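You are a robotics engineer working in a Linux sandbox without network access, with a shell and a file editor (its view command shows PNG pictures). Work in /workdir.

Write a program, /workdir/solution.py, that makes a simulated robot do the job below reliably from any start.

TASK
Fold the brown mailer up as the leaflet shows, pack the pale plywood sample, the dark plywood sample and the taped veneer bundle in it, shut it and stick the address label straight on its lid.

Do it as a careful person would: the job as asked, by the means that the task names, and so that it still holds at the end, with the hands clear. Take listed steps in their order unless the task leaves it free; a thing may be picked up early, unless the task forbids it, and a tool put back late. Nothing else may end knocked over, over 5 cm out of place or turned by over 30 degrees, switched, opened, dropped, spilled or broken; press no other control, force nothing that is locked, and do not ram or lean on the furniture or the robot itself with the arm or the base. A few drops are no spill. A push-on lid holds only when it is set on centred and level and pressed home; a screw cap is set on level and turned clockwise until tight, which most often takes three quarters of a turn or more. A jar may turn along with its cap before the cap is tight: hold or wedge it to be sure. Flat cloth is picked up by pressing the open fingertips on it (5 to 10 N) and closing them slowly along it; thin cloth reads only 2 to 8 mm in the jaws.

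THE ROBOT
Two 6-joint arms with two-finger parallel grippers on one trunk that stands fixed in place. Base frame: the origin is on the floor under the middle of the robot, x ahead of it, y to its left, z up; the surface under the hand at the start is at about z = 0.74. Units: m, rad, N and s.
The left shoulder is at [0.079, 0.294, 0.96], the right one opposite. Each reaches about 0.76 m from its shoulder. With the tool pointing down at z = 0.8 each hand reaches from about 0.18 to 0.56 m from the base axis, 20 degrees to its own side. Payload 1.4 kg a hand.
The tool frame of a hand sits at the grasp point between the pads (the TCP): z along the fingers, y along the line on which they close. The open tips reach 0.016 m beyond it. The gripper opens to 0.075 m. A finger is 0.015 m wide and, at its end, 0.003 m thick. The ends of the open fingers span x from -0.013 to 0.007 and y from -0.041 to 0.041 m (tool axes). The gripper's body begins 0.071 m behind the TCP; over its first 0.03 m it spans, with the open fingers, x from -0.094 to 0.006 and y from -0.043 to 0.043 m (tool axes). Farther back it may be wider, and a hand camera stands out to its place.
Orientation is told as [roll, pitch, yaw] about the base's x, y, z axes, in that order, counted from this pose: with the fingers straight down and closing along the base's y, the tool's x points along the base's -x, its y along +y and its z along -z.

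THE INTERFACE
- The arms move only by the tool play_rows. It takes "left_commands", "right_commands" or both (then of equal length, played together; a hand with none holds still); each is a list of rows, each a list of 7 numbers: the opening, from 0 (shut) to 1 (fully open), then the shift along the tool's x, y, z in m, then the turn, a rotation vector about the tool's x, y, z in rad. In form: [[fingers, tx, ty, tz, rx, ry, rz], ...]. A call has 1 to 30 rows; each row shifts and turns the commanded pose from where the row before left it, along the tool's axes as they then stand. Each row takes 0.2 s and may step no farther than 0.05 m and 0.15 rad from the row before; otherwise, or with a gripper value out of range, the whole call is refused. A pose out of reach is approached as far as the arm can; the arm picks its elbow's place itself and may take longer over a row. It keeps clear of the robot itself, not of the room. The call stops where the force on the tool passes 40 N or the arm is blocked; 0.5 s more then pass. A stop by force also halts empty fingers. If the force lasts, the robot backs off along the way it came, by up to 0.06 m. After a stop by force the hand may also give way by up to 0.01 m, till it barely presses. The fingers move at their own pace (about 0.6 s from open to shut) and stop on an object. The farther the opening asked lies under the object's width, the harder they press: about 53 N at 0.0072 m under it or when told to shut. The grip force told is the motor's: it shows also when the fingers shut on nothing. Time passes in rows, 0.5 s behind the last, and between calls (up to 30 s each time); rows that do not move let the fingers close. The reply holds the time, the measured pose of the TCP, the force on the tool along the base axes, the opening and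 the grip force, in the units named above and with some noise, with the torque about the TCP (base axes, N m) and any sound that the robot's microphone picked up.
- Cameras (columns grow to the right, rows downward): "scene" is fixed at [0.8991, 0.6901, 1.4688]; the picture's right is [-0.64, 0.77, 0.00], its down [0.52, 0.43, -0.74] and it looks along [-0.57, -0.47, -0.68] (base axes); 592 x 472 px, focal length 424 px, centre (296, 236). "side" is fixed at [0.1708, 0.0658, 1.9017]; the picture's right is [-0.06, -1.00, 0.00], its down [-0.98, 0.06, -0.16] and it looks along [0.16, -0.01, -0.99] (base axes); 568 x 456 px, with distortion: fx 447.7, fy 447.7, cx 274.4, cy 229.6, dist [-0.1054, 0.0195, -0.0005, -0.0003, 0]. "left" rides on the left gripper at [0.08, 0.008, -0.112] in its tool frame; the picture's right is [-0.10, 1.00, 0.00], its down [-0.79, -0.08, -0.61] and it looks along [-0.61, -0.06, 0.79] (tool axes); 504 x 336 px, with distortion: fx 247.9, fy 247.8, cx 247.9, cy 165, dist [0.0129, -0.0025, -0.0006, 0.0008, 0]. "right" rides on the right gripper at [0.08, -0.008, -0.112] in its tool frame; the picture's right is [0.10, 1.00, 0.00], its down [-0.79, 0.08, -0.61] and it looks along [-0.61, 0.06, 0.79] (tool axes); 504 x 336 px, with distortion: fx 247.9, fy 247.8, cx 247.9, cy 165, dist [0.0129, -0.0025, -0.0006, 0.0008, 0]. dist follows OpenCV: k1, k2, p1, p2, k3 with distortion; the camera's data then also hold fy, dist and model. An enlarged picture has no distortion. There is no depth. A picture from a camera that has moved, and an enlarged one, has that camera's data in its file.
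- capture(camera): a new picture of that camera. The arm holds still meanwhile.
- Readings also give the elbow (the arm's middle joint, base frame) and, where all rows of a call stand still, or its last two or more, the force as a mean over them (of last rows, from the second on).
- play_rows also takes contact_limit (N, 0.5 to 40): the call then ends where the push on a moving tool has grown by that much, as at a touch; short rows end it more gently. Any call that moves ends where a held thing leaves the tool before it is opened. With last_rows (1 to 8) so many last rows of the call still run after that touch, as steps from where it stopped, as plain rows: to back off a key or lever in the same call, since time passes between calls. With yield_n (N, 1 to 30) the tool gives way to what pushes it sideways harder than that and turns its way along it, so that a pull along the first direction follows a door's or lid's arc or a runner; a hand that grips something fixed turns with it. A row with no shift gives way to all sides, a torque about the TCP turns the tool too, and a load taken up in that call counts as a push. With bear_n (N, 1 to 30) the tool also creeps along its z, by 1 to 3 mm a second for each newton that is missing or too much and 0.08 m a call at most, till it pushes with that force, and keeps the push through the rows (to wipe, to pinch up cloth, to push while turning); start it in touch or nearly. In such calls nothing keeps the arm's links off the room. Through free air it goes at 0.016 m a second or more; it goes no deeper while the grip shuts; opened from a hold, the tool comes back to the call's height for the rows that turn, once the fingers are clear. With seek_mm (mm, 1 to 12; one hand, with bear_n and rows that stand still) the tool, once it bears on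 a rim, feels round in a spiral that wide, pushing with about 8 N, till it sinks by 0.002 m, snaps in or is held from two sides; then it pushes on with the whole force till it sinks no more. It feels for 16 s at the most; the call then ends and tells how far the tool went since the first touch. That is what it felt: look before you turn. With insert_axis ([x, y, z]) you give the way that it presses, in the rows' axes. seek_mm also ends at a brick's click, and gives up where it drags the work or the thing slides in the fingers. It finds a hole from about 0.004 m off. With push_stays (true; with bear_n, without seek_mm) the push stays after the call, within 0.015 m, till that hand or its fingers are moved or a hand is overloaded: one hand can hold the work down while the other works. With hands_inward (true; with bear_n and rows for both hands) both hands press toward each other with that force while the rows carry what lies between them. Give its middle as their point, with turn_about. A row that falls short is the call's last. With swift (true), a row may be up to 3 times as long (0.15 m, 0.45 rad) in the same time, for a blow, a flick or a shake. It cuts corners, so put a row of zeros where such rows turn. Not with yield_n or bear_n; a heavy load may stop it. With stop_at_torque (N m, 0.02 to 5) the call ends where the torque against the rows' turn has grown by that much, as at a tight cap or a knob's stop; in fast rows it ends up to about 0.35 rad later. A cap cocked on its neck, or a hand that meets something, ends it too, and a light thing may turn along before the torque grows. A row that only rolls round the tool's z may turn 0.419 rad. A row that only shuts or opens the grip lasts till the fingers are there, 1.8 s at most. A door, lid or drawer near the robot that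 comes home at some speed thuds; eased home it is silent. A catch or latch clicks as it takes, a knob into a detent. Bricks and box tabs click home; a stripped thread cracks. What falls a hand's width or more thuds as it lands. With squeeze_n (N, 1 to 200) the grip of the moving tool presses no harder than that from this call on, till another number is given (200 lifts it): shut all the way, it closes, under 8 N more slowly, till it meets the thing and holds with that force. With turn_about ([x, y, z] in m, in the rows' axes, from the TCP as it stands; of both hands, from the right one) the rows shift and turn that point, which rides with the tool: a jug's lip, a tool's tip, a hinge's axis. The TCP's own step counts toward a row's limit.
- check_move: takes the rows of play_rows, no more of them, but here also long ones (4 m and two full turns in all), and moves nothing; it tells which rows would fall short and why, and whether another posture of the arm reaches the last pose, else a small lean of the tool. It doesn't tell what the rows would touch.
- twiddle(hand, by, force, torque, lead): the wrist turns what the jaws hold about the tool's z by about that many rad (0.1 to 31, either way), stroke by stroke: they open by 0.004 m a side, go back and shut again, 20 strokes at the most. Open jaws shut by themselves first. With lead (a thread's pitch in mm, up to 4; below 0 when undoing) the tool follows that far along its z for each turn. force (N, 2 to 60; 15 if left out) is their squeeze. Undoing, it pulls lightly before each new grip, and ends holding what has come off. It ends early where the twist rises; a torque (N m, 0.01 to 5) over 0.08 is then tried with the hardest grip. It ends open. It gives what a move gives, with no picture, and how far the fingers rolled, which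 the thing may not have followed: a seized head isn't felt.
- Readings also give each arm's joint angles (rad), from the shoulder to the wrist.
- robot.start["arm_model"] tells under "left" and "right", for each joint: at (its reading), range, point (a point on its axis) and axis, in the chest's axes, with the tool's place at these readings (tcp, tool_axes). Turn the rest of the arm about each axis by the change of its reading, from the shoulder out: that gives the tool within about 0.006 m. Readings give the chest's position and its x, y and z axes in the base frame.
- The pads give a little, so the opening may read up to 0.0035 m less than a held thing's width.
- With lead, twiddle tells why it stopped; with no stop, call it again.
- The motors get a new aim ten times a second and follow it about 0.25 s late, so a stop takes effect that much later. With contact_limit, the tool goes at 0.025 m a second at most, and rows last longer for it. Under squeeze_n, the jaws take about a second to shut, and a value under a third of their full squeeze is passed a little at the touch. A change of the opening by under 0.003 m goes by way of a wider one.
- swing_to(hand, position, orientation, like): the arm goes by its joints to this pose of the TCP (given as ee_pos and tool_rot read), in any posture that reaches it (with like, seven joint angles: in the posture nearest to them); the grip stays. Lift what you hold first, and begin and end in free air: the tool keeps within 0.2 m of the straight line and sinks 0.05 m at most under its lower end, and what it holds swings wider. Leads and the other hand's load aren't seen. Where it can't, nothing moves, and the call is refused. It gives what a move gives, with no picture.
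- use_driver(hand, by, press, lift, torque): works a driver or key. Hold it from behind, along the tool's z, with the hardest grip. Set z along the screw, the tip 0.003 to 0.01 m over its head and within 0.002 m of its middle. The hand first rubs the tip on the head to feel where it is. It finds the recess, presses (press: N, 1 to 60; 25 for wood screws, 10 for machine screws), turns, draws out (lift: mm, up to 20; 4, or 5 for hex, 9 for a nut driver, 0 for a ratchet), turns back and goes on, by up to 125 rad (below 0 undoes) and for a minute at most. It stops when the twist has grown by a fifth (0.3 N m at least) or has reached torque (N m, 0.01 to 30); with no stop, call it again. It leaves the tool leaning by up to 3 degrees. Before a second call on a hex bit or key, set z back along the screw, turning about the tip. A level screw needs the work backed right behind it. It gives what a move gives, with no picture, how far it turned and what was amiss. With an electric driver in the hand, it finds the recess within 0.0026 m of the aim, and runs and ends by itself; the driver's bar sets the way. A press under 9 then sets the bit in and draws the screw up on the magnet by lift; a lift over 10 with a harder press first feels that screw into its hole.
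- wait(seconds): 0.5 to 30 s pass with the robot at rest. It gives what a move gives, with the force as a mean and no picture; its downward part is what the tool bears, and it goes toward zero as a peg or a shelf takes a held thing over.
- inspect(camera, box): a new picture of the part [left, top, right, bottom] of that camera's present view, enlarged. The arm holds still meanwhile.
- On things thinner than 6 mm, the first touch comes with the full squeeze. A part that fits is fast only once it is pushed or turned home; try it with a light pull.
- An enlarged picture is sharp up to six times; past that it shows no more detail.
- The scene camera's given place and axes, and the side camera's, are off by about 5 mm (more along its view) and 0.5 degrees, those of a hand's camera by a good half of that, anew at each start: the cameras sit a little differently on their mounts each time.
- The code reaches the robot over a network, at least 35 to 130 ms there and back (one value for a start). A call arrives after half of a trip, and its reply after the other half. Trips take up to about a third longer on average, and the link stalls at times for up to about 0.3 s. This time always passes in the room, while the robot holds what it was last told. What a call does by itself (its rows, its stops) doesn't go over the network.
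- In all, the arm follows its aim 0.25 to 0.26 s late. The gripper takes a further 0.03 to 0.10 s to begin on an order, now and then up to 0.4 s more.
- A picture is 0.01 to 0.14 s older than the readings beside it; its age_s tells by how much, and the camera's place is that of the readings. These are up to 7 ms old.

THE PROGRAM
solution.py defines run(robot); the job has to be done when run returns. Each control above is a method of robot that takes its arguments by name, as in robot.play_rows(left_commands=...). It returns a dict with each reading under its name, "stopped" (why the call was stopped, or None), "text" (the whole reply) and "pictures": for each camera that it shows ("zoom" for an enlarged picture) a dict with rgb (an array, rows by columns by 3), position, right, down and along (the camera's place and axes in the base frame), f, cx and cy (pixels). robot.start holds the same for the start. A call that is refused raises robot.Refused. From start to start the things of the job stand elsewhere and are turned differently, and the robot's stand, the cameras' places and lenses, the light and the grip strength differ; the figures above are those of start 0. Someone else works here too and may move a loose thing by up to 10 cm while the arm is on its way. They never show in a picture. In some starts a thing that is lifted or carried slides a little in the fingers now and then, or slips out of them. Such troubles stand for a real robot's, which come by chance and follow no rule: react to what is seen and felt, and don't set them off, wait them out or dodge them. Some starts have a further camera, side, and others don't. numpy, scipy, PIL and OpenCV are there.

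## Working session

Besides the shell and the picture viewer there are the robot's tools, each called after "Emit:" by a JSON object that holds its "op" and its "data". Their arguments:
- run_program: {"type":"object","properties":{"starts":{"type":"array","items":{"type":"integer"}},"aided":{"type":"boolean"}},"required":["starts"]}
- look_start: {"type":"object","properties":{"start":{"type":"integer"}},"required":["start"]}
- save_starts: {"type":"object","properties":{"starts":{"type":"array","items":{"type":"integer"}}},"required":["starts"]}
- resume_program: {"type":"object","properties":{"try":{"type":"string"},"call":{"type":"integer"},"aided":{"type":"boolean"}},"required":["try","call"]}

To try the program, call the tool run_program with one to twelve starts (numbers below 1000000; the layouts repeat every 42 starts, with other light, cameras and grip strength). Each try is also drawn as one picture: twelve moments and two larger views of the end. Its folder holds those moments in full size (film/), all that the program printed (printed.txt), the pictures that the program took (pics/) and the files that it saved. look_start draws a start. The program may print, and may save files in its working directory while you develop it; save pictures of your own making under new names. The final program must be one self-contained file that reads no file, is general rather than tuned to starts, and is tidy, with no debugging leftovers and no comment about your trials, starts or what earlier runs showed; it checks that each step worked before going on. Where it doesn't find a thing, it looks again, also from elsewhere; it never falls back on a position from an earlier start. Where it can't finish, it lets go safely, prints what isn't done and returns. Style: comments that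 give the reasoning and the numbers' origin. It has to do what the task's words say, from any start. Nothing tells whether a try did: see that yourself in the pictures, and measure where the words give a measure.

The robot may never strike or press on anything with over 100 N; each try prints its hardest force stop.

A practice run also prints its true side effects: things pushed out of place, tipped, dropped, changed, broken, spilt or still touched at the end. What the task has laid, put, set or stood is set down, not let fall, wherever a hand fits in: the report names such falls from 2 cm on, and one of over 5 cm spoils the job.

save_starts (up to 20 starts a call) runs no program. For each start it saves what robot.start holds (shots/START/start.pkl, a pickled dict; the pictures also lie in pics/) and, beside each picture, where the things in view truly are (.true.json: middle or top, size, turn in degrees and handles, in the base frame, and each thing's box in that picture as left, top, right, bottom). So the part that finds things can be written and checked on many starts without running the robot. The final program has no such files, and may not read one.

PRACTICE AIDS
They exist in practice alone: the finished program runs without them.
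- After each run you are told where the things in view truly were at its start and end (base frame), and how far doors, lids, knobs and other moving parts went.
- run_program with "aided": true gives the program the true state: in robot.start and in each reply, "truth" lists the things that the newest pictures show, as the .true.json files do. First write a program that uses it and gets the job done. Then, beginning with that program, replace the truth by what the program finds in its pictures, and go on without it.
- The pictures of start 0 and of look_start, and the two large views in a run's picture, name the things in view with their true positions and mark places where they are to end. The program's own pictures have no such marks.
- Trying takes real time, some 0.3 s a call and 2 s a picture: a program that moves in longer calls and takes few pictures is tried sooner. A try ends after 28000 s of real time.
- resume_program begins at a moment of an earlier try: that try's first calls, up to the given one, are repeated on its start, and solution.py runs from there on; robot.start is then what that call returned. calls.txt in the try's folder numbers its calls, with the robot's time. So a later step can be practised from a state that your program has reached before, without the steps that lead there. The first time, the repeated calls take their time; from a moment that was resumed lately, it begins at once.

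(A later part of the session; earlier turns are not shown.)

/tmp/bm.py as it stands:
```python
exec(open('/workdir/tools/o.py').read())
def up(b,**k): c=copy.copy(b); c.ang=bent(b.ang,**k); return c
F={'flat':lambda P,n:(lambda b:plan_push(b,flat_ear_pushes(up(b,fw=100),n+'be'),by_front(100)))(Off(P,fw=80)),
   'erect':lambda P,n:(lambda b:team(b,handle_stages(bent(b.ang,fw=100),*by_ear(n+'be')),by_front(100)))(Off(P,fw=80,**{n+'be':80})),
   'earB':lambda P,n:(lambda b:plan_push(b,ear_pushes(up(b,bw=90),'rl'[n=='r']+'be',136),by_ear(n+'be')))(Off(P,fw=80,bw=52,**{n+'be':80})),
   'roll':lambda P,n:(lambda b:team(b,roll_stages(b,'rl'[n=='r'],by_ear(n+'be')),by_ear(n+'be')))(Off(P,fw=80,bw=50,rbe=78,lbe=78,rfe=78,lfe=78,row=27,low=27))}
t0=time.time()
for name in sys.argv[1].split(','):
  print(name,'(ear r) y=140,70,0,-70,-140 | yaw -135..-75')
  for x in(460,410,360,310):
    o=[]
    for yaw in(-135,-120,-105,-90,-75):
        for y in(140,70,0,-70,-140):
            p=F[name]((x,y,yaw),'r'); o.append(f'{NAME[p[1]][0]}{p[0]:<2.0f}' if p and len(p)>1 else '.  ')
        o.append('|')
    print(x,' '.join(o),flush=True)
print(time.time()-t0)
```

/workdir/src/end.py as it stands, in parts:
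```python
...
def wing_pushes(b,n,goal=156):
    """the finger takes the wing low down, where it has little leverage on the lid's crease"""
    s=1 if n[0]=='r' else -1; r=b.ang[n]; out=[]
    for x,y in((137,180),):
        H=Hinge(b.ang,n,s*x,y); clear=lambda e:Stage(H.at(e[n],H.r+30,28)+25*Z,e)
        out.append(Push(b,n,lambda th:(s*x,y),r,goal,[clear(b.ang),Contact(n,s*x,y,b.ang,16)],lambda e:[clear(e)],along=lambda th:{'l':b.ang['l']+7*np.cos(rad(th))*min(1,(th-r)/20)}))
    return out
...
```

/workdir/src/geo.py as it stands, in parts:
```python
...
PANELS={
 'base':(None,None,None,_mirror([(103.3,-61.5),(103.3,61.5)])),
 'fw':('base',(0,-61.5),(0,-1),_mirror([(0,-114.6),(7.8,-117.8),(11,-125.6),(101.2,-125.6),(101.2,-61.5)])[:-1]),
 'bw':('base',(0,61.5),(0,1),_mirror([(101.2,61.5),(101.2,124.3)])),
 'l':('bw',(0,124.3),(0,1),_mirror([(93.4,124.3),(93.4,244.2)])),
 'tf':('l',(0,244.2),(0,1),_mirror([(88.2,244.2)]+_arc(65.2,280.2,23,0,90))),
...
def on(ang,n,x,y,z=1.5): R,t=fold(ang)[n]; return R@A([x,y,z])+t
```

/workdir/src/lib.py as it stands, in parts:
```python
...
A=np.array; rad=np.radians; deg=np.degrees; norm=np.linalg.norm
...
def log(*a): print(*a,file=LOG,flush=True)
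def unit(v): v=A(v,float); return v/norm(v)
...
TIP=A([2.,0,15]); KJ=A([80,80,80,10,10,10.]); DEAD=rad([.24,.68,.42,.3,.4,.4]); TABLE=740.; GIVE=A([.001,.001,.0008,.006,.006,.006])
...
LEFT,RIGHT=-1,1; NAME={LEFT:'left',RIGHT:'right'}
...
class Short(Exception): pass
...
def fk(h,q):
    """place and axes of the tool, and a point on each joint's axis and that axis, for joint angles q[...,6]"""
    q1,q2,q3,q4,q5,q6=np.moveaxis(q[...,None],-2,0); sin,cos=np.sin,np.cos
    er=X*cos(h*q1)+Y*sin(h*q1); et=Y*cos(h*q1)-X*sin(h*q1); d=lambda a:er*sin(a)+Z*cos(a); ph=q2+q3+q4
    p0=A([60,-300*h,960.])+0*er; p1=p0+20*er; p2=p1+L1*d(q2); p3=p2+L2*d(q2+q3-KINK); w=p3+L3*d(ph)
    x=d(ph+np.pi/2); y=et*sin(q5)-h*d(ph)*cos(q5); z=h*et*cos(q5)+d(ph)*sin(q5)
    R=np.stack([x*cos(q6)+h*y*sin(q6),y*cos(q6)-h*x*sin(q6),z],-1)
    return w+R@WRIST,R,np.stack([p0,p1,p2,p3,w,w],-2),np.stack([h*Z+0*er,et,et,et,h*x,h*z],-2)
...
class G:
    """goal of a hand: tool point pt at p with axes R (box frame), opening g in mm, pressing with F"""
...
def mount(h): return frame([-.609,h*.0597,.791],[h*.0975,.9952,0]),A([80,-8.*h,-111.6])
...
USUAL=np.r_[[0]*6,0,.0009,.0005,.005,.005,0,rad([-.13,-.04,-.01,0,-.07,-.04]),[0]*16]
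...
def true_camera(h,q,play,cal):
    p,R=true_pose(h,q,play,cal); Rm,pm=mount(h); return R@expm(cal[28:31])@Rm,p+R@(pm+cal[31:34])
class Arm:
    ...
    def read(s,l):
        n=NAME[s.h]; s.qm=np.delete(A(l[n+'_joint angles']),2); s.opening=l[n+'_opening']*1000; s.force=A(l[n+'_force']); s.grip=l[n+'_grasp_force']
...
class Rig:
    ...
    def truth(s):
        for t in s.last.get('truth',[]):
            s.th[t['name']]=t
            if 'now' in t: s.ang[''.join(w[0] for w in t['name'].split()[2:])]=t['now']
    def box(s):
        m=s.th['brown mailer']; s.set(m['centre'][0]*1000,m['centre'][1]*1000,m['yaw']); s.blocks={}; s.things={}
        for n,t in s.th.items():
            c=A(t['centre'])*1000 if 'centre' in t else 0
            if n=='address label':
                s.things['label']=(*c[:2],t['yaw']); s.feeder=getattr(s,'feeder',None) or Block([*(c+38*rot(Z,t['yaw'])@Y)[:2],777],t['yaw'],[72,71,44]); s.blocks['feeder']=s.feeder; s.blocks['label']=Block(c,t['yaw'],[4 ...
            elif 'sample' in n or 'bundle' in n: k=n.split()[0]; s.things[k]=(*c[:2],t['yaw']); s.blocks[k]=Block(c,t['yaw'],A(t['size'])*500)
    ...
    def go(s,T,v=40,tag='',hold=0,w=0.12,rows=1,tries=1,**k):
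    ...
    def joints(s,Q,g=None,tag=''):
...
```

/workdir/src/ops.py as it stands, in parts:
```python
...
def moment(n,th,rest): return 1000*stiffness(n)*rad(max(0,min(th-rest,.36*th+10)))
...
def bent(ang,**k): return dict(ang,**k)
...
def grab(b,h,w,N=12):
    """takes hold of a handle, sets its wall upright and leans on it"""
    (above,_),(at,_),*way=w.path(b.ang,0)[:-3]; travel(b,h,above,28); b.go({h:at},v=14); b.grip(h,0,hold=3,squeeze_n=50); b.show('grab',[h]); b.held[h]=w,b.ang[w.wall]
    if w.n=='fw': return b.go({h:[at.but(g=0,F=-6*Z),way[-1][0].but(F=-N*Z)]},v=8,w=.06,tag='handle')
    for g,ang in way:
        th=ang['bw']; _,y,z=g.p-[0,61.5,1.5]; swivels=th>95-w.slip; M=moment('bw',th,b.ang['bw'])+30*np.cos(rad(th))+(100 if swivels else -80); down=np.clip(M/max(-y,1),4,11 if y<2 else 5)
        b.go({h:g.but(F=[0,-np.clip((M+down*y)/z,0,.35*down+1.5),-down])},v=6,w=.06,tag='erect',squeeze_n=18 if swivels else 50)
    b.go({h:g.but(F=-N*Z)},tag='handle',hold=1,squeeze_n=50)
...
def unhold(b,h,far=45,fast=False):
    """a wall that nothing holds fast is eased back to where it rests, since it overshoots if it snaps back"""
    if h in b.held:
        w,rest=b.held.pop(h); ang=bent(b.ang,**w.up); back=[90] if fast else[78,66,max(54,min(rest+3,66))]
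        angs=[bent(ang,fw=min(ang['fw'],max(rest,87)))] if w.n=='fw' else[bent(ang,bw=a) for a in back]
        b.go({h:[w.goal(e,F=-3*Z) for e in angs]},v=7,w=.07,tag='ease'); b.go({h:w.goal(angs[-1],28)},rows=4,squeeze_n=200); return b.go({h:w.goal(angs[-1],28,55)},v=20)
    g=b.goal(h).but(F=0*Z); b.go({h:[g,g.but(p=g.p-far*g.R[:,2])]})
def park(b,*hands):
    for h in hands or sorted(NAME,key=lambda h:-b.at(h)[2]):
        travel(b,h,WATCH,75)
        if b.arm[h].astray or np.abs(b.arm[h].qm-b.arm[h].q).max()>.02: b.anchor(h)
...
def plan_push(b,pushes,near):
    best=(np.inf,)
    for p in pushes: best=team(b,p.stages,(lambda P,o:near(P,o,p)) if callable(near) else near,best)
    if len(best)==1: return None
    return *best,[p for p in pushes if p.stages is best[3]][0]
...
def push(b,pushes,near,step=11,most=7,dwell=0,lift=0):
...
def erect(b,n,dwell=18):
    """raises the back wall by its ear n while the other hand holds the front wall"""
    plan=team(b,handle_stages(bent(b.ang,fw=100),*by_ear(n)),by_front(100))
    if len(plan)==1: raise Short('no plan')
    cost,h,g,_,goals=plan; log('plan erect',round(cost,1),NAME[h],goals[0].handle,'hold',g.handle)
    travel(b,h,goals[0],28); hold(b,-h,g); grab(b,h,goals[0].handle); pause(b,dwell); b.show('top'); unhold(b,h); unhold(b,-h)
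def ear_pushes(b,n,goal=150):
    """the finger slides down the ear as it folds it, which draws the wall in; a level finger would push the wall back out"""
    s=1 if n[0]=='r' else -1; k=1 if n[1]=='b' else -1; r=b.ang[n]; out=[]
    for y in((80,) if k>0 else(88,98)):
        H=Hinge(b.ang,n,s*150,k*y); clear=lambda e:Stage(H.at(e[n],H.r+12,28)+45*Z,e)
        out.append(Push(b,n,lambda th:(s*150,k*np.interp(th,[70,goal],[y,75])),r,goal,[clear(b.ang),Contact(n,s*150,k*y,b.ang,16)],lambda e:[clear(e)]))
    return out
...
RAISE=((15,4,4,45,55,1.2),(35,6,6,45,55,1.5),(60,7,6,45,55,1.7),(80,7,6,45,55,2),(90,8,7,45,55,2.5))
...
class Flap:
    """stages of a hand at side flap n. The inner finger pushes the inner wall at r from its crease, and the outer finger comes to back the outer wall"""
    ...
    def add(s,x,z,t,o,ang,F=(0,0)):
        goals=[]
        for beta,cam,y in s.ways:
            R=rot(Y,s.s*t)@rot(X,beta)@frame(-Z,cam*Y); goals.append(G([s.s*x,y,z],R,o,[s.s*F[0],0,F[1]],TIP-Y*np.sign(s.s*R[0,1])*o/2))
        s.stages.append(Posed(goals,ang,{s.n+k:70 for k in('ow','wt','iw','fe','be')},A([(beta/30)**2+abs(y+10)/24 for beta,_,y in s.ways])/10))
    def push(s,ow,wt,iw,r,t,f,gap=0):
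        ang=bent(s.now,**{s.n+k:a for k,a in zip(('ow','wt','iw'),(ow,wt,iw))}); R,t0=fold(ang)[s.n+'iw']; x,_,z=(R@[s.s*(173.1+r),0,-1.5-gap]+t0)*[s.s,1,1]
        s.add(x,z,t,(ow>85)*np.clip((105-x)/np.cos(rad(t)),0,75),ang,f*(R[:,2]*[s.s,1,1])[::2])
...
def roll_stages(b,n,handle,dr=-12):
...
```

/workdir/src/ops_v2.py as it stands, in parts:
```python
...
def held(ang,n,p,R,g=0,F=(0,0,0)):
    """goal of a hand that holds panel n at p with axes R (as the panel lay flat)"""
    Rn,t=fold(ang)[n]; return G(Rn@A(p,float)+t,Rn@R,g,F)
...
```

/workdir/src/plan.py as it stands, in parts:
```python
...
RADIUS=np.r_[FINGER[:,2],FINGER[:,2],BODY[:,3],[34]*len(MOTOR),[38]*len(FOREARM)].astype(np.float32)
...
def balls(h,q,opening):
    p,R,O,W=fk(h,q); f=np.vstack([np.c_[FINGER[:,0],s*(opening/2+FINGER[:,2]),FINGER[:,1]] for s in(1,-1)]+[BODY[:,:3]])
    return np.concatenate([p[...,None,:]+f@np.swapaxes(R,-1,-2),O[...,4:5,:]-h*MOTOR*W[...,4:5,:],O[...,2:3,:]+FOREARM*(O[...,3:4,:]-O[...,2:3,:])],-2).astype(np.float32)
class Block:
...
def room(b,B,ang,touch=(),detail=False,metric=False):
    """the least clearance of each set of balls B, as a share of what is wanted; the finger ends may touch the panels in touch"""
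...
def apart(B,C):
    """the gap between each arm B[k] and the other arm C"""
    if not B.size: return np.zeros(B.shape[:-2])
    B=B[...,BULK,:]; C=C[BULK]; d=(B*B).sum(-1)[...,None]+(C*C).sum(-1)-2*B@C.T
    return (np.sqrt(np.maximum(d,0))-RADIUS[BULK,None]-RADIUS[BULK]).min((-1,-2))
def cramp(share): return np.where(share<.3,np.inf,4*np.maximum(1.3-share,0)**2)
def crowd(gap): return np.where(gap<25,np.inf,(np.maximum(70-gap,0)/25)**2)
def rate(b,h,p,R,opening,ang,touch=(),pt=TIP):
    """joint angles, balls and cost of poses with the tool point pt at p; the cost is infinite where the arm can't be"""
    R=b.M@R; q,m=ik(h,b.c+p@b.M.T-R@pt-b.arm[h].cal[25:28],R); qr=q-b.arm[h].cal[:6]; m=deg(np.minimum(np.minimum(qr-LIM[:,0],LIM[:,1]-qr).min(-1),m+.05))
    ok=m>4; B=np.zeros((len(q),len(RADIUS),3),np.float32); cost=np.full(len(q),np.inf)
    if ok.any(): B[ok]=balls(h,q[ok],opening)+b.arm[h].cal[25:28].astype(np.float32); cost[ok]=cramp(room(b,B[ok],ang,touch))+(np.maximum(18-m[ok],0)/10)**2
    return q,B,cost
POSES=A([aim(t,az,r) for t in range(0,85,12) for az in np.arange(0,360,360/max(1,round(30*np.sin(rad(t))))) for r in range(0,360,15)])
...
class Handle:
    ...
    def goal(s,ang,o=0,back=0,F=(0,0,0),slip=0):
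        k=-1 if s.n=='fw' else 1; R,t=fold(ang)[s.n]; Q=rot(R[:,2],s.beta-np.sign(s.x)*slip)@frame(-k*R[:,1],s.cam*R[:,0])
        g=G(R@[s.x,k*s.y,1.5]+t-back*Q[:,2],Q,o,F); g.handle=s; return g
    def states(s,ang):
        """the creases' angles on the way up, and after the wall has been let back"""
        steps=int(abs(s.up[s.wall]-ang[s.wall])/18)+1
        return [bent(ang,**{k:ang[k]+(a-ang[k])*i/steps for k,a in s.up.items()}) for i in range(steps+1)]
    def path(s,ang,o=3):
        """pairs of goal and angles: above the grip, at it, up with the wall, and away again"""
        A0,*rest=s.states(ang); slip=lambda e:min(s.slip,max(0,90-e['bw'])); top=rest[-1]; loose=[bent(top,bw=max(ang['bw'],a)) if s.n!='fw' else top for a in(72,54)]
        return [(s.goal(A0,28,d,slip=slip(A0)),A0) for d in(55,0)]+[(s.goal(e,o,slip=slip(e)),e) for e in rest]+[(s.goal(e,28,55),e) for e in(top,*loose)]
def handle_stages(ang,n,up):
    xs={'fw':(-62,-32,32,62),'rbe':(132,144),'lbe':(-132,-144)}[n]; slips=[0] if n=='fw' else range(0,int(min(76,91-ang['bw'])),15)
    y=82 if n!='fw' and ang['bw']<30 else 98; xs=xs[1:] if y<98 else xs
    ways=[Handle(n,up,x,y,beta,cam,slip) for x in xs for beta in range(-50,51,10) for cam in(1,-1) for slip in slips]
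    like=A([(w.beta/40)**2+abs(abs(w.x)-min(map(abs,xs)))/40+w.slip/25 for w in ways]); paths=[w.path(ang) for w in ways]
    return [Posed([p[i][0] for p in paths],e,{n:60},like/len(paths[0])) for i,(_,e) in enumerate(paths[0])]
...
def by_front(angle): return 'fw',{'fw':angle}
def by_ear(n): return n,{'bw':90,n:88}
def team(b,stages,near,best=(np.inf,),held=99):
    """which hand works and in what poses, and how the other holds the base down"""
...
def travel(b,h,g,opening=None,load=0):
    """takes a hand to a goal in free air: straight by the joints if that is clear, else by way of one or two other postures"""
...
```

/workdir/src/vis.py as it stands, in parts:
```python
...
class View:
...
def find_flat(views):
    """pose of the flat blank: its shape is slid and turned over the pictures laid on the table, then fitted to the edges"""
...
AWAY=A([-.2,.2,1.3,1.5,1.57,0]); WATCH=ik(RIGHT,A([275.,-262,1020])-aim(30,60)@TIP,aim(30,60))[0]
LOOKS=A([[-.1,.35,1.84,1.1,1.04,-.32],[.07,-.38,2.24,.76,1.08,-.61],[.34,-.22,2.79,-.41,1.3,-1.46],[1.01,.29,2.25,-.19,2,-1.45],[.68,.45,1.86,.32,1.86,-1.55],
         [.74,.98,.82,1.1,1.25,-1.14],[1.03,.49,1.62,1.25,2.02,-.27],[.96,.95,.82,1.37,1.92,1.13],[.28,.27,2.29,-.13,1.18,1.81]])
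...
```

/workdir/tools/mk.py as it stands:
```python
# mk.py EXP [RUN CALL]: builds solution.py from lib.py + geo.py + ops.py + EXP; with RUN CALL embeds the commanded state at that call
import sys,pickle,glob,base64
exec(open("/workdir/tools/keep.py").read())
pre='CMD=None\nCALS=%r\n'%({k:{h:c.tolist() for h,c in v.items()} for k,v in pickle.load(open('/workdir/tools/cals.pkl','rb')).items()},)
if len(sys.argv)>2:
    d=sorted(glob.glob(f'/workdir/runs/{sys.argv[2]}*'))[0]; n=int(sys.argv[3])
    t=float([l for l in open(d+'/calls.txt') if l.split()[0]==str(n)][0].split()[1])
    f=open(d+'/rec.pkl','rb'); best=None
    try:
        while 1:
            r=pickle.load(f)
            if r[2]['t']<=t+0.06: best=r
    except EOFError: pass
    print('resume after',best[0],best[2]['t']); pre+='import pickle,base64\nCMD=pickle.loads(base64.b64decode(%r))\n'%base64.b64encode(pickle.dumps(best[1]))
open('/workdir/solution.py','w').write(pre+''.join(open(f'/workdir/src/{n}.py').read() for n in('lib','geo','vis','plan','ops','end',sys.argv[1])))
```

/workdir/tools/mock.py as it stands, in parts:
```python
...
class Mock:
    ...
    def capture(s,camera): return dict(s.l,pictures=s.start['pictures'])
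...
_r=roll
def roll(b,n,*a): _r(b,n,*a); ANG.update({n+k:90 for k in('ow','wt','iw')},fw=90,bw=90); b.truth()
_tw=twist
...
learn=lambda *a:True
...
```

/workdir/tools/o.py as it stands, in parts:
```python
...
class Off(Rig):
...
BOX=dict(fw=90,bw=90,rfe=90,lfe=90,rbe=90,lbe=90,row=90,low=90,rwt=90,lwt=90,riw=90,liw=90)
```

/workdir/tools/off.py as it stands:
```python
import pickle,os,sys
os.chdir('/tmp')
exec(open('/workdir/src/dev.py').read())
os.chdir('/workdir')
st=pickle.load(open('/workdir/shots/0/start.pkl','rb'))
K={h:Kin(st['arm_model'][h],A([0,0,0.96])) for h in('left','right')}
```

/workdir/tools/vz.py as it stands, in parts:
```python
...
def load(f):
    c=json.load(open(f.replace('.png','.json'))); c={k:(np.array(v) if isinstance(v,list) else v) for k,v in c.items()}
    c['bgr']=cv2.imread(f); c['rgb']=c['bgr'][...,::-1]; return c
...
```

```bash
cd /workdir; python3 - <<'E'
p=open('/workdir/src/plan.py').read()
a=p.index("    def path(s,ang,o=3):"); e=p.index("def handle_stages(")
p=p[:a]+'''    def eased(s,ang):
        """the angles through which the wall is let back to where it will rest"""
        top=bent(ang,**s.up)
        return [bent(top,fw=min(top['fw'],max(ang['fw'],87)))]*3 if s.n=='fw' else[top]+[bent(top,bw=max(ang['bw'],a)) for a in(72,54)]
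    def path(s,ang,o=3):
        """pairs of goal and angles: above the grip, at it, up with the wall, and away again"""
        A0,*rest=s.states(ang); slip=lambda e:min(s.slip,max(0,90-e['bw']))
        return [(s.goal(A0,28,d,slip=slip(A0)),A0) for d in(55,0)]+[(s.goal(e,o,slip=slip(e)),e) for e in rest]+[(s.goal(e,28,55),e) for e in s.eased(ang)]
'''+p[e:]
open('/workdir/src/plan.py','w').write(p)
o=open('/workdir/src/ops.py').read()
a=o.index("        w,rest=b.held.pop(h)"); e=o.index("        b.go({h:[w.goal(e,F=-3*Z)")
o=o[:a]+"        w,before=b.held.pop(h); angs=w.eased(before)[:1 if fast else 3]\n"+o[e:]
o=o.replace("b.held[h]=w,b.ang[w.wall]","b.held[h]=w,dict(b.ang)")
o=o.replace("plan=team(b,handle_stages(bent(b.ang,fw=100),*by_ear(n)),by_front(100))","plan=team(b,handle_stages(bent(b.ang,fw=87),*by_ear(n)),by_front(87))")
o=o.replace("""    for g,ang in way:
        th=ang['bw']; _,y,z=g.p-[0,61.5,1.5]; swivels=th>95-w.slip; M=moment('bw',th,b.ang['bw'])""","""    rest=b.ang['bw']
    for g,ang in way:
        th=ang['bw']; _,y,z=g.p-[0,61.5,1.5]; swivels=th>95-w.slip; M=moment('bw',th,rest)""")
open('/workdir/src/ops.py','w').write(o)
E
export OMP_NUM_THREADS=1; sed -i "s/bent(b.ang,fw=100),\*by_ear(n+'be')),by_front(100)/bent(b.ang,fw=87),*by_ear(n+'be')),by_front(87)/" /tmp/bm.py; python3 /tmp/bm.py erect &
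cat > /tmp/b2.py <<'E'
exec(open('/workdir/tools/o.py').read())
def up(b,**k): c=copy.copy(b); c.ang=bent(b.ang,**k); return c
EARS=dict(fw=80,bw=50,rbe=78,lbe=78)
F={'fe':lambda P:(lambda b:plan_push(b,ear_pushes(up(b,fw=87),'rfe',136),by_front(87)))(Off(P,**EARS)),
   'flap':lambda P:(lambda b:plan_raise(b,'r'))(Off(P,**EARS,rfe=78,lfe=78)),
   'roll2':lambda P:(lambda b:team(b,roll_stages(b,'r',by_front(91)),by_front(91)))(Off(P,**dict(BOX,row=27,rwt=2,riw=2,rbe=80,rfe=80))),
   'wing':lambda P:(lambda b:plan_push(b,wing_pushes(b,'rlw',160),by_front(94)))(Off(P,**BOX)),}
def plan_raise(b,n):
    handle=by_front(87); f=Flap(b,n,handle); x,_,z=on(f.now,n+'iw',f.s*235.8,0,0)*[f.s,1,1]; z=max(6.5,z-20)
    for e in((x+30,z+45,50),(x+20,z+2,55),(x-14,z,55)): f.add(*e,0,f.now)
    for e in RAISE[:3]: f.push(*e)
    f.push(28,3,3,45,55,0); f.push(28,3,3,90,55,0,8); return team(b,f.stages,handle)
for name in F:
  print(name,'(side r) y=140,70,0,-70,-140 | yaw -120,-105,-90,-75,-60')
  for x in(460,410,360):
    o=[]
    for yaw in(-120,-105,-90,-75,-60):
        for y in(140,70,0,-70,-140):
            p=F[name]((x,y,yaw)); o.append(f'{NAME[p[1]][0]}{p[0]:<2.0f}' if p and len(p)>1 else '.  ')
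        o.append('|')
    print(x,' '.join(o),flush=True)
E
python3 /tmp/b2.py > /tmp/bm2.txt 2>&1; wait; cat /tmp/bm2.txt
```

```text
erect (ear r) y=140,70,0,-70,-140 | yaw -135..-75
460 .   .   .   .   .   | .   .   r7  r4  r4  | r12 r5  r5  r5  r6  | .   r10 r8  r7  r7  | .   .   r13 r12 r11 |
410 .   .   .   .   r6  | .   .   r7  r4  r4  | r7  r4  r4  r4  r4  | r9  r5  r6  r6  r6  | r16 r11 r8  r7  r7  |
360 .   .   .   .   .   | .   .   .   .   .   | .   .   .   .   .   | r7  r5  r5  r5  r6  | r11 r7  r6  r6  r6  |
310 .   .   .   .   .   | .   .   .   .   .   | .   .   .   .   .   | .   .   .   .   .   | .   .   .   .   .   |
116.56991076469421
fe (side r) y=140,70,0,-70,-140 | yaw -120,-105,-90,-75,-60
460 r1  r1  r1  r2  r1  | r1  r1  r1  r1  r1  | r0  r1  r1  r0  r0  | r0  r0  r0  r0  r0  | r0  r0  r1  r1  r2  |
410 r2  r2  r2  r2  r2  | r1  r1  r1  r1  r1  | r0  r1  r1  r1  r1  | r0  r0  r0  r0  r0  | r0  r0  r1  r1  r1  |
360 r6  r6  r6  r7  r6  | r2  r2  r2  r2  r2  | r1  r1  r1  r1  r1  | r0  r0  r0  r0  r0  | r0  r1  r1  r0  r1  |
flap (side r) y=140,70,0,-70,-140 | yaw -120,-105,-90,-75,-60
460 r0  r0  r0  r0  r0  | r0  r0  r0  r0  r0  | r0  r0  r0  r0  r1  | r0  r0  r0  r1  r2  | r1  r3  r3  .   .   |
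410 .   .   .   .   .   | r0  r0  r0  r0  r0  | r0  r0  r0  r0  r0  | r0  r0  r0  r0  r1  | r1  r1  r1  r3  .   |
360 .   .   .   .   .   | .   .   .   .   r1  | r0  r0  r0  r0  r0  | r0  r0  r0  r0  r1  | r0  r0  r1  r1  r4  |
roll2 (side r) y=140,70,0,-70,-140 | yaw -120,-105,-90,-75,-60
460 .   .   .   .   .   | r4  r4  r4  r4  r3  | r4  r4  r3  r3  r3  | r3  r3  r3  r3  r4  | r4  r8  r8  .   .   |
410 .   .   .   .   .   | r6  r5  r6  r5  r4  | r4  r4  r3  r3  r3  | r3  r3  r3  r3  r3  | r3  r3  r3  r8  .   |
360 .   .   .   .   .   | .   .   .   .   .   | r3  r4  r3  r3  r3  | r3  r3  r3  r3  r3  | r4  r4  r4  r4  r9  |
wing (side r) y=140,70,0,-70,-140 | yaw -120,-105,-90,-75,-60
460 r2  r5  r8  r9  r10 | .   r8  r8  r7  r5  | r8  r6  r5  r5  r3  | r6  r5  r4  r3  r3  | r7  r6  r5  r11 .   |
410 r2  r7  r9  r9  r8  | .   r9  r6  r7  r5  | r8  r6  r5  r4  r3  | r5  r4  r2  r2  r3  | r5  r4  r5  r4  r10 |
360 r3  r8  r9  r9  r7  | .   r9  r6  r6  r4  | r8  r6  r4  r3  r2  | r5  r3  r1  r1  r2  | r4  r1  r2  r3  r4  |
```

```bash
cd /workdir; export OMP_NUM_THREADS=1; cat > /tmp/a.py <<'E'
exec(open('/workdir/tools/o.py').read())
for q in [AWAY,*LOOKS,WATCH]:
    B=balls(LEFT,q,75); R,p=true_camera(LEFT,q,np.zeros(6),USUAL*0); t=(TABLE-p[2])/R[2,2]; tip=fk(LEFT,q)[0]
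    print('tip',tip.round(),'cam',p.round(),'looks at',(p+t*R[:,2]).round()[:2],'maxx',(B[:,0]+RADIUS).max().round(),'minz',(B[:,2]-RADIUS).min().round())
E
python3 /tmp/a.py; grep -h learn runs/05[0-7]*/log.txt runs/04*/log.txt | head -20; python3 -c "
import pickle;print(pickle.load(open('/workdir/tools/cals.pkl','rb')).keys())"; cat tools/keep.py
```

```text
tip [ 357.  360. 1052.] cam [ 262.  349. 1151.] looks at [682. 398.] maxx 477.0 minz 1043.0
tip [336. 255. 899.] cam [267. 333. 988.] looks at [475. 111.] maxx 493.0 minz 871.0
tip [314. 226. 973.] cam [ 232.  330. 1007.] looks at [ 998. -642.] maxx 381.0 minz 961.0
tip [387. 182. 903.] cam [355. 307. 950.] looks at [ 488. -288.] maxx 418.0 minz 865.0
tip [380.  -4. 896.] cam [351.  93. 989.] looks at [ 418. -172.] maxx 406.0 minz 859.0
tip [477.  78. 884.] cam [ 460.  150. 1000.] looks at [490. -19.] maxx 512.0 minz 855.0
tip [443. -70. 868.] cam [482.  40. 941.] looks at [ 365. -285.] maxx 519.0 minz 855.0
tip [284.  89. 914.] cam [ 240.  119. 1041.] looks at [346.  35.] maxx 346.0 minz 890.0
tip [345. -72. 880.] cam [237. -97. 961.] looks at [553. -27.] maxx 422.0 minz 865.0
tip [436.  84. 889.] cam [352.  76. 998.] looks at [553. 107.] maxx 486.0 minz 855.0
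tip [ 272.  267. 1034.] cam [ 217.  379. 1091.] looks at [ 594. -385.] maxx 349.0 minz 1024.0
  learn 360 1 [-1.   1.5  0.4] [2.  2.5 7.5]
  learn 361 1 [0.4 0.2 0.1] [-1.1  0.1 -1.8]
  learn 290 2 [-0.  -0.1 -0.3] [ 1.2 -0.3 -0.9]
  learn 188 5 [ 0.4 -0.3 -0.2] [-0.9 -2.2 -1.4]
  learn 206 1 [-0.  -0.2  0.1] [-0.1 -0.3 -0.1]
  learn 149 3 [0.3 0.1 0.1] [-0.6  0.4 -0.3]
  learn 281 0 [-0.   0.   0.1] [ 0.   0.4 -0.4]
  learn 314 3 [0.2 0.1 0. ] [-0.6  0.2 -0.1]
  learn 189 4 [-0.2 -0.1 -0.1] [-0.5 -0.3  0.2]
  learn 362 5 [ 1.  -6.2  0.9] [-8.1 -4.5 -7.4]
  learn 326 1 [0.2 0.1 0.3] [ 0.4 -0.  -0. ]
  learn 276 4 [-0.3  0.2  0.2] [-2.  -0.8  0.3]
  learn 207 1 [-0.3 -0.2  0. ] [-0.5  0.8 -0.8]
  learn 260 2 [ 0.  -0.1  0. ] [-0.2  0.9 -0.2]
  learn 182 2 [-0.3  0.1 -0.1] [-0.3  0.2  0.3]
  learn 283 1 [ 0.   0.  -0.1] [-0.9 -0.5 -0.6]
  learn 307 1 [-0.1 -0.  -0. ] [-0.4 -0.  -0.4]
  learn 179 2 [-0.  -0.2 -0.1] [0.1 0.  0.5]
  learn 324 5 [ 3.3 -0.2 -2.6] [1.9 0.7 4.9]
  learn 396 2 [0.4 0.1 0.5] [-0.1 -0.1  1. ]
dict_keys(['33', '37', '41'])
import glob,pickle
C={}
for f in sorted(glob.glob('/workdir/runs/*/cal.pkl')):
    c=pickle.load(open(f,'rb'))
    if isinstance(c,dict): C[str(int(f.split('start')[1].split('/')[0])%42)]=c
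pickle.dump(C,open('/workdir/tools/cals.pkl','wb'))
```

```bash
cd /workdir; cat >> src/ops.py <<'E'
def gaze(b,h,p,far,slant=25):
    """points the hand's camera at the place p (base frame) from this far, as steeply as the arm can; p comes to lie clear of the fingers in the picture"""
    Rm,pm=mount(h); R=b.M.T@POSES; ray=R@Rm@unit([0,-.1,1]); tips=b.M.T@(p-b.c)-far*ray+R@(TIP-pm); steep=deg(np.arccos(-ray[:,2])); k=np.flatnonzero(steep<50)
    q,B,c=rate(b,h,tips[k],R[k],75,b.ang); ok=c<np.inf
    if not ok.any(): raise Short('no view')
    c[ok]+=crowd(apart(B[ok],b.balls(-h)))+cramp(room(b,B[ok],b.ang)/2); c+=(steep[k]/slant)**2+(norm(q-b.arm[h].q,axis=1)/2.5)**2; i=k[c.argmin()]; travel(b,h,G(tips[i],R[i],75),75)
E
cat > src/x12.py <<'E'
def run(robot):
    b=Rig(robot); b.ang={n:0 for n in PANELS}; b.joints({h:AWAY for h in NAME},75); shots=[]
    def snap(cam,h=None,tag=''):
        r=robot.capture(camera=cam); b.last={**b.last,**r}; b.truth(); pic=r['pictures'][cam]; v=View(pic)
        shots.append(dict(cam=cam,h=h,tag=tag,play=h and b.arm[h].play,q={k:a.q for k,a in b.arm.items()},pic={**pic,'rgb':cv2.imencode('.png',pic['rgb'])[1]})); return v
    fixed=[snap(c,tag='fixed') for c in('scene','side') if c in b.cams]; pose,score,n=find_flat(fixed); b.box(); log('POSE',pose-[*b.c[:2],b.yaw],round(score,2),n,len(fixed)); true=[*b.c[:2],b.yaw]
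    b.blocks['far']=Block([840,0,880],0,[300,900,140])
    for h in NAME:
        for p in([400,-430*h,TABLE],[520,-330*h,TABLE]):
            try: gaze(b,h,A(p),430); snap(NAME[h],h,'gaze')
            except Short as e: log('RETRY',e)
        b.joints({h:AWAY}); snap(NAME[h],h,'away')
        for q in LOOKS: b.joints({h:q}); learn(b.arm[h],snap(NAME[h],h,'look'),true)
        b.joints({h:AWAY})
    pickle.dump({h:b.arm[h].cal for h in NAME},open('cal.pkl','wb')); del b.blocks['far']; b.blocks['far']=Block([870,300,880],0,[300,300,140])
    for n,h in(('pale',LEFT),('dark',LEFT),('taped',RIGHT),('label',RIGHT)):
        try: gaze(b,h,A([*b.things[n][:2],815 if n=='label' else 758]),260); snap(NAME[h],h,n)
        except Short as e: log('RETRY',n,e)
    park(b)
    for h in NAME: snap(NAME[h],h,'watch')
    for c in('scene','side'):
        if c in b.cams: snap(c,tag='parked')
    pickle.dump(dict(shots=shots,th=b.th,cal={h:b.arm[h].cal for h in NAME}),open('shots.pkl','wb')); log('END',b.last['t'])
E
python3 tools/mk.py x12; sed -i 's/^def roll(b,n,\*a): _r(b,n,\*a)/def roll(b,n,*a): _r(b,n,*a)/' tools/mock.py; export OMP_NUM_THREADS=1; python3 tools/mock.py 3; tail -5 /tmp/m_start3/log.txt
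```

```text
   !! 
Traceback (most recent call last):
  File "/workdir/tools/mock.py", line 52, in <module>
    m=Mock(); t0=time.time(); run(m); print('time',m.t,'cpu',round(time.time()-t0)); print(''.join(l for l in open('log.txt') if l.startswith(('FAIL','RETRY','press ','plan','ear','drag ','carry','transfer','label'))))
                              ~~~^^^
  File "<string>", line 930, in run
  File "<string>", line 154, in joints
  File "<string>", line 185, in play
AttributeError: 'Rig' object has no attribute 'c'
```

```bash
cd /workdir; sed -i 's/b=Rig(robot); b.ang={n:0 for n in PANELS};/b=Rig(robot); b.set(400,0,-90); b.ang={n:0 for n in PANELS};/' src/x12.py; python3 tools/mk.py x12; export OMP_NUM_THREADS=1; python3 tools/mock.py 3; grep -v '!!' /tmp/m_start3/log.txt | tail -5
```

```text
time 99.00000000000001 cpu 3

POSE [6.  8.2 0.5] 0.78 574 2
END 99.0
```

Emit:
{"op": "run_program", "data": {"starts": [1,5,7,9,13,20,25,26,29,31,38,40], "aided": true}}

```text
start 1: the program ran to its end; ended at 106 s after 67 calls; force stops 0; side effects: none; picture: runs/058_start1/film.png
truly, at the start (base frame, m): brown mailer middle [0.419, 0.118, 0.741], turned 160.0 degrees; pale plywood sample middle [0.266, 0.405, 0.749], turned 127.0 degrees; brown mailer inside top [0.418, 0.115, 0.743], turned 160.0 degrees; dark plywood sample middle [0.612, 0.439, 0.749], turned -114.0 degrees; taped veneer bundle middle [0.43, -0.291, 0.749], turned 15.0 degrees; address label middle [0.573, -0.235, 0.815], turned -53.0 degrees; brown mailer right front ear middle [0.332, 0.249, 0.741], turned to -0.0 degrees (shut 90.0, open 0.0); brown mailer right lid wing middle [0.247, -0.015, 0.741], turned to 0.0 degrees (shut 90.0, open 0.0); brown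 mailer right outer wall middle [0.293, 0.165, 0.741], turned to 0.0 degrees (shut 90.0, open 0.0); brown mailer right wall top middle [0.26, 0.177, 0.741], turned to 0.0 degrees (shut 90.0, open 0.0); brown mailer right inner wall middle [0.228, 0.189, 0.741], turned to 0.0 degrees (shut 90.0, open 0.0); brown mailer lid middle [0.355, -0.055, 0.741], turned to -0.0 degrees (shut 90.0, open 0.0); brown mailer tuck flap middle [0.325, -0.137, 0.741], turned to -0.0 degrees (shut 90.0, open 0.0); brown mailer front wall middle [0.452, 0.205, 0.741], turned to 0.0 degrees (shut 90.0, open 0.0); brown mailer right back ear middle [0.268, 0.077, 0.741], turned to 0.0 degrees (shut 90.0, open 0.0); brown mailer back wall middle [0.387, 0.031, 0.741], turned to -0.0 degrees (shut 90.0, open 0.0)
truly, at the end (base frame, m): brown mailer middle [0.419, 0.118, 0.741], turned 160.0 degrees; pale plywood sample middle [0.266, 0.405, 0.749], turned 127.0 degrees; brown mailer inside top [0.418, 0.115, 0.743], turned 160.0 degrees; dark plywood sample middle [0.612, 0.439, 0.749], turned -114.0 degrees; taped veneer bundle middle [0.43, -0.291, 0.749], turned 15.0 degrees; address label middle [0.573, -0.235, 0.815], turned -53.0 degrees; brown mailer right front ear middle [0.332, 0.249, 0.741], turned to -0.0 degrees (shut 90.0, open 0.0); brown mailer right inner wall middle [0.228, 0.189, 0.741], turned to 0.0 degrees (shut 90.0, open 0.0); brown mailer right wall top middle [0.26, 0.177, 0.741], turned to 0.0 degrees (shut 90.0, open 0.0); brown mailer right outer wall middle [0.293, 0.165, 0.741], turned to 0.0 degrees (shut 90.0, open 0.0); brown mailer tuck flap middle [0.325, -0.137, 0.741], turned to -0.0 degrees (shut 90.0, open 0.0); brown mailer front wall middle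 [0.452, 0.205, 0.741], turned to 0.0 degrees (shut 90.0, open 0.0); brown mailer right back ear middle [0.268, 0.077, 0.741], turned to 0.0 degrees (shut 90.0, open 0.0); brown mailer lid middle [0.355, -0.055, 0.741], turned to -0.0 degrees (shut 90.0, open 0.0); brown mailer right lid wing middle [0.247, -0.015, 0.741], turned to 0.0 degrees (shut 90.0, open 0.0); brown mailer left lid wing middle [0.463, -0.096, 0.741], turned to 0.0 degrees (shut 90.0, open 0.0)
truly, parts that move: brown mailer right front ear turns from 90 (shut) to 0 (open) degrees: -0 at the start, -0 to -0 on the way, -0 at the end; brown mailer right lid wing turns from 90 (shut) to 0 (open) degrees: 0 at the start, 0 to 0 on the way, 0 at the end; brown mailer right outer wall turns from 90 (shut) to 0 (open) degrees: 0 at the start, 0 to 0 on the way, 0 at the end; brown mailer right wall top turns from 90 (shut) to 0 (open) degrees: 0 at the start, 0 to 0 on the way, 0 at the end; brown mailer right inner wall turns from 90 (shut) to 0 (open) degrees: 0 at the start, 0 to 0 on the way, 0 at the end; brown mailer lid turns from 90 (shut) to 0 (open) degrees: -0 at the start, -0 to -0 on the way, -0 at the end; brown mailer tuck flap turns from 90 (shut) to 0 (open) degrees: -0 at the start, -0 to -0 on the way, -0 at the end; brown mailer front wall turns from 90 (shut) to 0 (open) degrees: 0 at the start, 0 to 0 on the way, 0 at the end

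start 5: the program ran to its end; ended at 105 s after 67 calls; force stops 0; side effects: none; picture: runs/058_start5/film.png
truly, at the start (base frame, m): brown mailer middle [0.513, 0.09, 0.741], turned 146.0 degrees; pale plywood sample middle [0.33, 0.344, 0.749], turned 159.0 degrees; brown mailer inside top [0.511, 0.086, 0.743], turned 146.0 degrees; dark plywood sample middle [0.494, 0.38, 0.749], turned 36.0 degrees; taped veneer bundle middle [0.368, -0.365, 0.749], turned -10.0 degrees; address label middle [0.641, -0.166, 0.815], turned -98.0 degrees; brown mailer right inner wall middle [0.345, 0.205, 0.741], turned to 0.0 degrees (shut 90.0, open 0.0); brown mailer right wall top middle [0.373, 0.185, 0.741], turned to 0.0 degrees (shut 90.0, open 0.0); brown mailer right outer wall middle [0.402, 0.166, 0.741], turned to 0.0 degrees (shut 90.0, open 0.0); brown mailer right back ear middle [0.356, 0.086, 0.741], turned to 0.0 degrees (shut 90.0, open 0.0); brown mailer right front ear middle [0.46, 0.237, 0.741], turned to -0.0 degrees (shut 90.0, open 0.0); brown mailer right lid wing middle [0.313, 0.002, 0.741], turned to 0.0 degrees (shut 90.0, open 0.0); brown mailer tuck flap middle [0.36, -0.135, 0.741], turned to -0.0 degrees (shut 90.0, open 0.0); brown mailer lid middle [0.409, -0.063, 0.741], turned to -0.0 degrees (shut 90.0, open 0.0); brown mailer back wall middle [0.461, 0.013, 0.741], turned to -0.0 degrees (shut 90.0, open 0.0); brown mailer front wall middle [0.566, 0.166, 0.741], turned to 0.0 degrees (shut 90.0, open 0.0)
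truly, at the end (base frame, m): brown mailer middle [0.513, 0.09, 0.741], turned 146.0 degrees; pale plywood sample middle [0.33, 0.344, 0.749], turned 159.0 degrees; brown mailer inside top [0.511, 0.086, 0.743], turned 146.0 degrees; dark plywood sample middle [0.494, 0.38, 0.749], turned 36.0 degrees; taped veneer bundle middle [0.368, -0.365, 0.749], turned -10.0 degrees; address label middle [0.641, -0.166, 0.815], turned -98.0 degrees; brown mailer right inner wall middle [0.345, 0.205, 0.741], turned to 0.0 degrees (shut 90.0, open 0.0); brown mailer right wall top middle [0.373, 0.185, 0.741], turned to 0.0 degrees (shut 90.0, open 0.0); brown mailer tuck flap middle [0.36, -0.135, 0.741], turned to -0.0 degrees (shut 90.0, open 0.0); brown mailer right outer wall middle [0.402, 0.166, 0.741], turned to 0.0 degrees (shut 90.0, open 0.0); brown mailer right front ear middle [0.46, 0.237, 0.741], turned to -0.0 degrees (shut 90.0, open 0.0); brown mailer right back ear middle [0.356, 0.086, 0.741], turned to 0.0 degrees (shut 90.0, open 0.0); brown mailer lid middle [0.409, -0.063, 0.741], turned to -0.0 degrees (shut 90.0, open 0.0); brown mailer right lid wing middle [0.313, 0.002, 0.741], turned to 0.0 degrees (shut 90.0, open 0.0); brown mailer left lid wing middle [0.504, -0.129, 0.741], turned to 0.0 degrees (shut 90.0, open 0.0); brown mailer front wall middle [0.566, 0.166, 0.741], turned to 0.0 degrees (shut 90.0, open 0.0)
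truly, parts that move: brown mailer right inner wall turns from 90 (shut) to 0 (open) degrees: 0 at the start, 0 to 0 on the way, 0 at the end; brown mailer right wall top turns from 90 (shut) to 0 (open) degrees: 0 at the start, 0 to 0 on the way, 0 at the end; brown mailer right outer wall turns from 90 (shut) to 0 (open) degrees: 0 at the start, 0 to 0 on the way, 0 at the end; brown mailer right back ear turns from 90 (shut) to 0 (open) degrees: 0 at the start, 0 to 0 on the way, 0 at the end; brown mailer right front ear turns from 90 (shut) to 0 (open) degrees: -0 at the start, -0 to -0 on the way, -0 at the end; brown mailer right lid wing turns from 90 (shut) to 0 (open) degrees: 0 at the start, 0 to 0 on the way, 0 at the end; brown mailer tuck flap turns from 90 (shut) to 0 (open) degrees: -0 at the start, -0 to -0 on the way, -0 at the end; brown mailer lid turns from 90 (shut) to 0 (open) degrees: -0 at the start, -0 to -0 on the way, -0 at the end

start 7: the program ran to its end; ended at 102 s after 67 calls; force stops 0; side effects: none; picture: runs/058_start7/film.png
truly, at the start (base frame, m): brown mailer middle [0.424, 0.028, 0.741], turned -119.0 degrees; pale plywood sample middle [0.392, 0.307, 0.749], turned -126.0 degrees; brown mailer inside top [0.427, 0.026, 0.743], turned -119.0 degrees; dark plywood sample middle [0.581, 0.372, 0.749], turned -15.0 degrees; taped veneer bundle middle [0.296, -0.358, 0.749], turned 31.0 degrees; address label middle [0.477, -0.392, 0.815], turned -64.0 degrees; brown mailer right wall top middle [0.34, -0.121, 0.741], turned to 0.0 degrees (shut 90.0, open 0.0); brown mailer right inner wall middle [0.324, -0.151, 0.741], turned to 0.0 degrees (shut 90.0, open 0.0); brown mailer right outer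 wall middle [0.357, -0.09, 0.741], turned to 0.0 degrees (shut 90.0, open 0.0); brown mailer left front ear middle [0.406, 0.183, 0.741], turned to -0.0 degrees (shut 90.0, open 0.0); brown mailer right front ear middle [0.281, -0.039, 0.741], turned to -0.0 degrees (shut 90.0, open 0.0); brown mailer front wall middle [0.343, 0.073, 0.741], turned to 0.0 degrees (shut 90.0, open 0.0); brown mailer right back ear middle [0.441, -0.128, 0.741], turned to 0.0 degrees (shut 90.0, open 0.0); brown mailer left outer wall middle [0.49, 0.145, 0.741], turned to 0.0 degrees (shut 90.0, open 0.0); brown mailer left wall top middle [0.507, 0.176, 0.741], turned to 0.0 degrees (shut 90.0, open 0.0); brown mailer left inner wall middle [0.523, 0.206, 0.741], turned to 0.0 degrees (shut 90.0, open 0.0)
truly, at the end (base frame, m): brown mailer middle [0.424, 0.028, 0.741], turned -119.0 degrees; pale plywood sample middle [0.392, 0.307, 0.749], turned -126.0 degrees; brown mailer inside top [0.427, 0.026, 0.743], turned -119.0 degrees; dark plywood sample middle [0.581, 0.372, 0.749], turned -15.0 degrees; taped veneer bundle middle [0.296, -0.358, 0.749], turned 31.0 degrees; address label middle [0.477, -0.392, 0.815], turned -64.0 degrees; brown mailer right inner wall middle [0.324, -0.151, 0.741], turned to 0.0 degrees (shut 90.0, open 0.0); brown mailer left front ear middle [0.406, 0.183, 0.741], turned to -0.0 degrees (shut 90.0, open 0.0); brown mailer right wall top middle [0.34, -0.121, 0.741], turned to 0.0 degrees (shut 90.0, open 0.0); brown mailer right outer wall middle [0.357, -0.09, 0.741], turned to 0.0 degrees (shut 90.0, open 0.0); brown mailer front wall middle [0.343, 0.073, 0.741], turned to 0.0 degrees (shut 90.0, open 0.0); brown mailer right back ear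 middle [0.441, -0.128, 0.741], turned to 0.0 degrees (shut 90.0, open 0.0); label feeder middle [0.511, -0.375, 0.777], turned -64.0 degrees; brown mailer right front ear middle [0.281, -0.039, 0.741], turned to -0.0 degrees (shut 90.0, open 0.0); brown mailer left outer wall middle [0.49, 0.145, 0.741], turned to 0.0 degrees (shut 90.0, open 0.0); brown mailer left wall top middle [0.507, 0.176, 0.741], turned to 0.0 degrees (shut 90.0, open 0.0)
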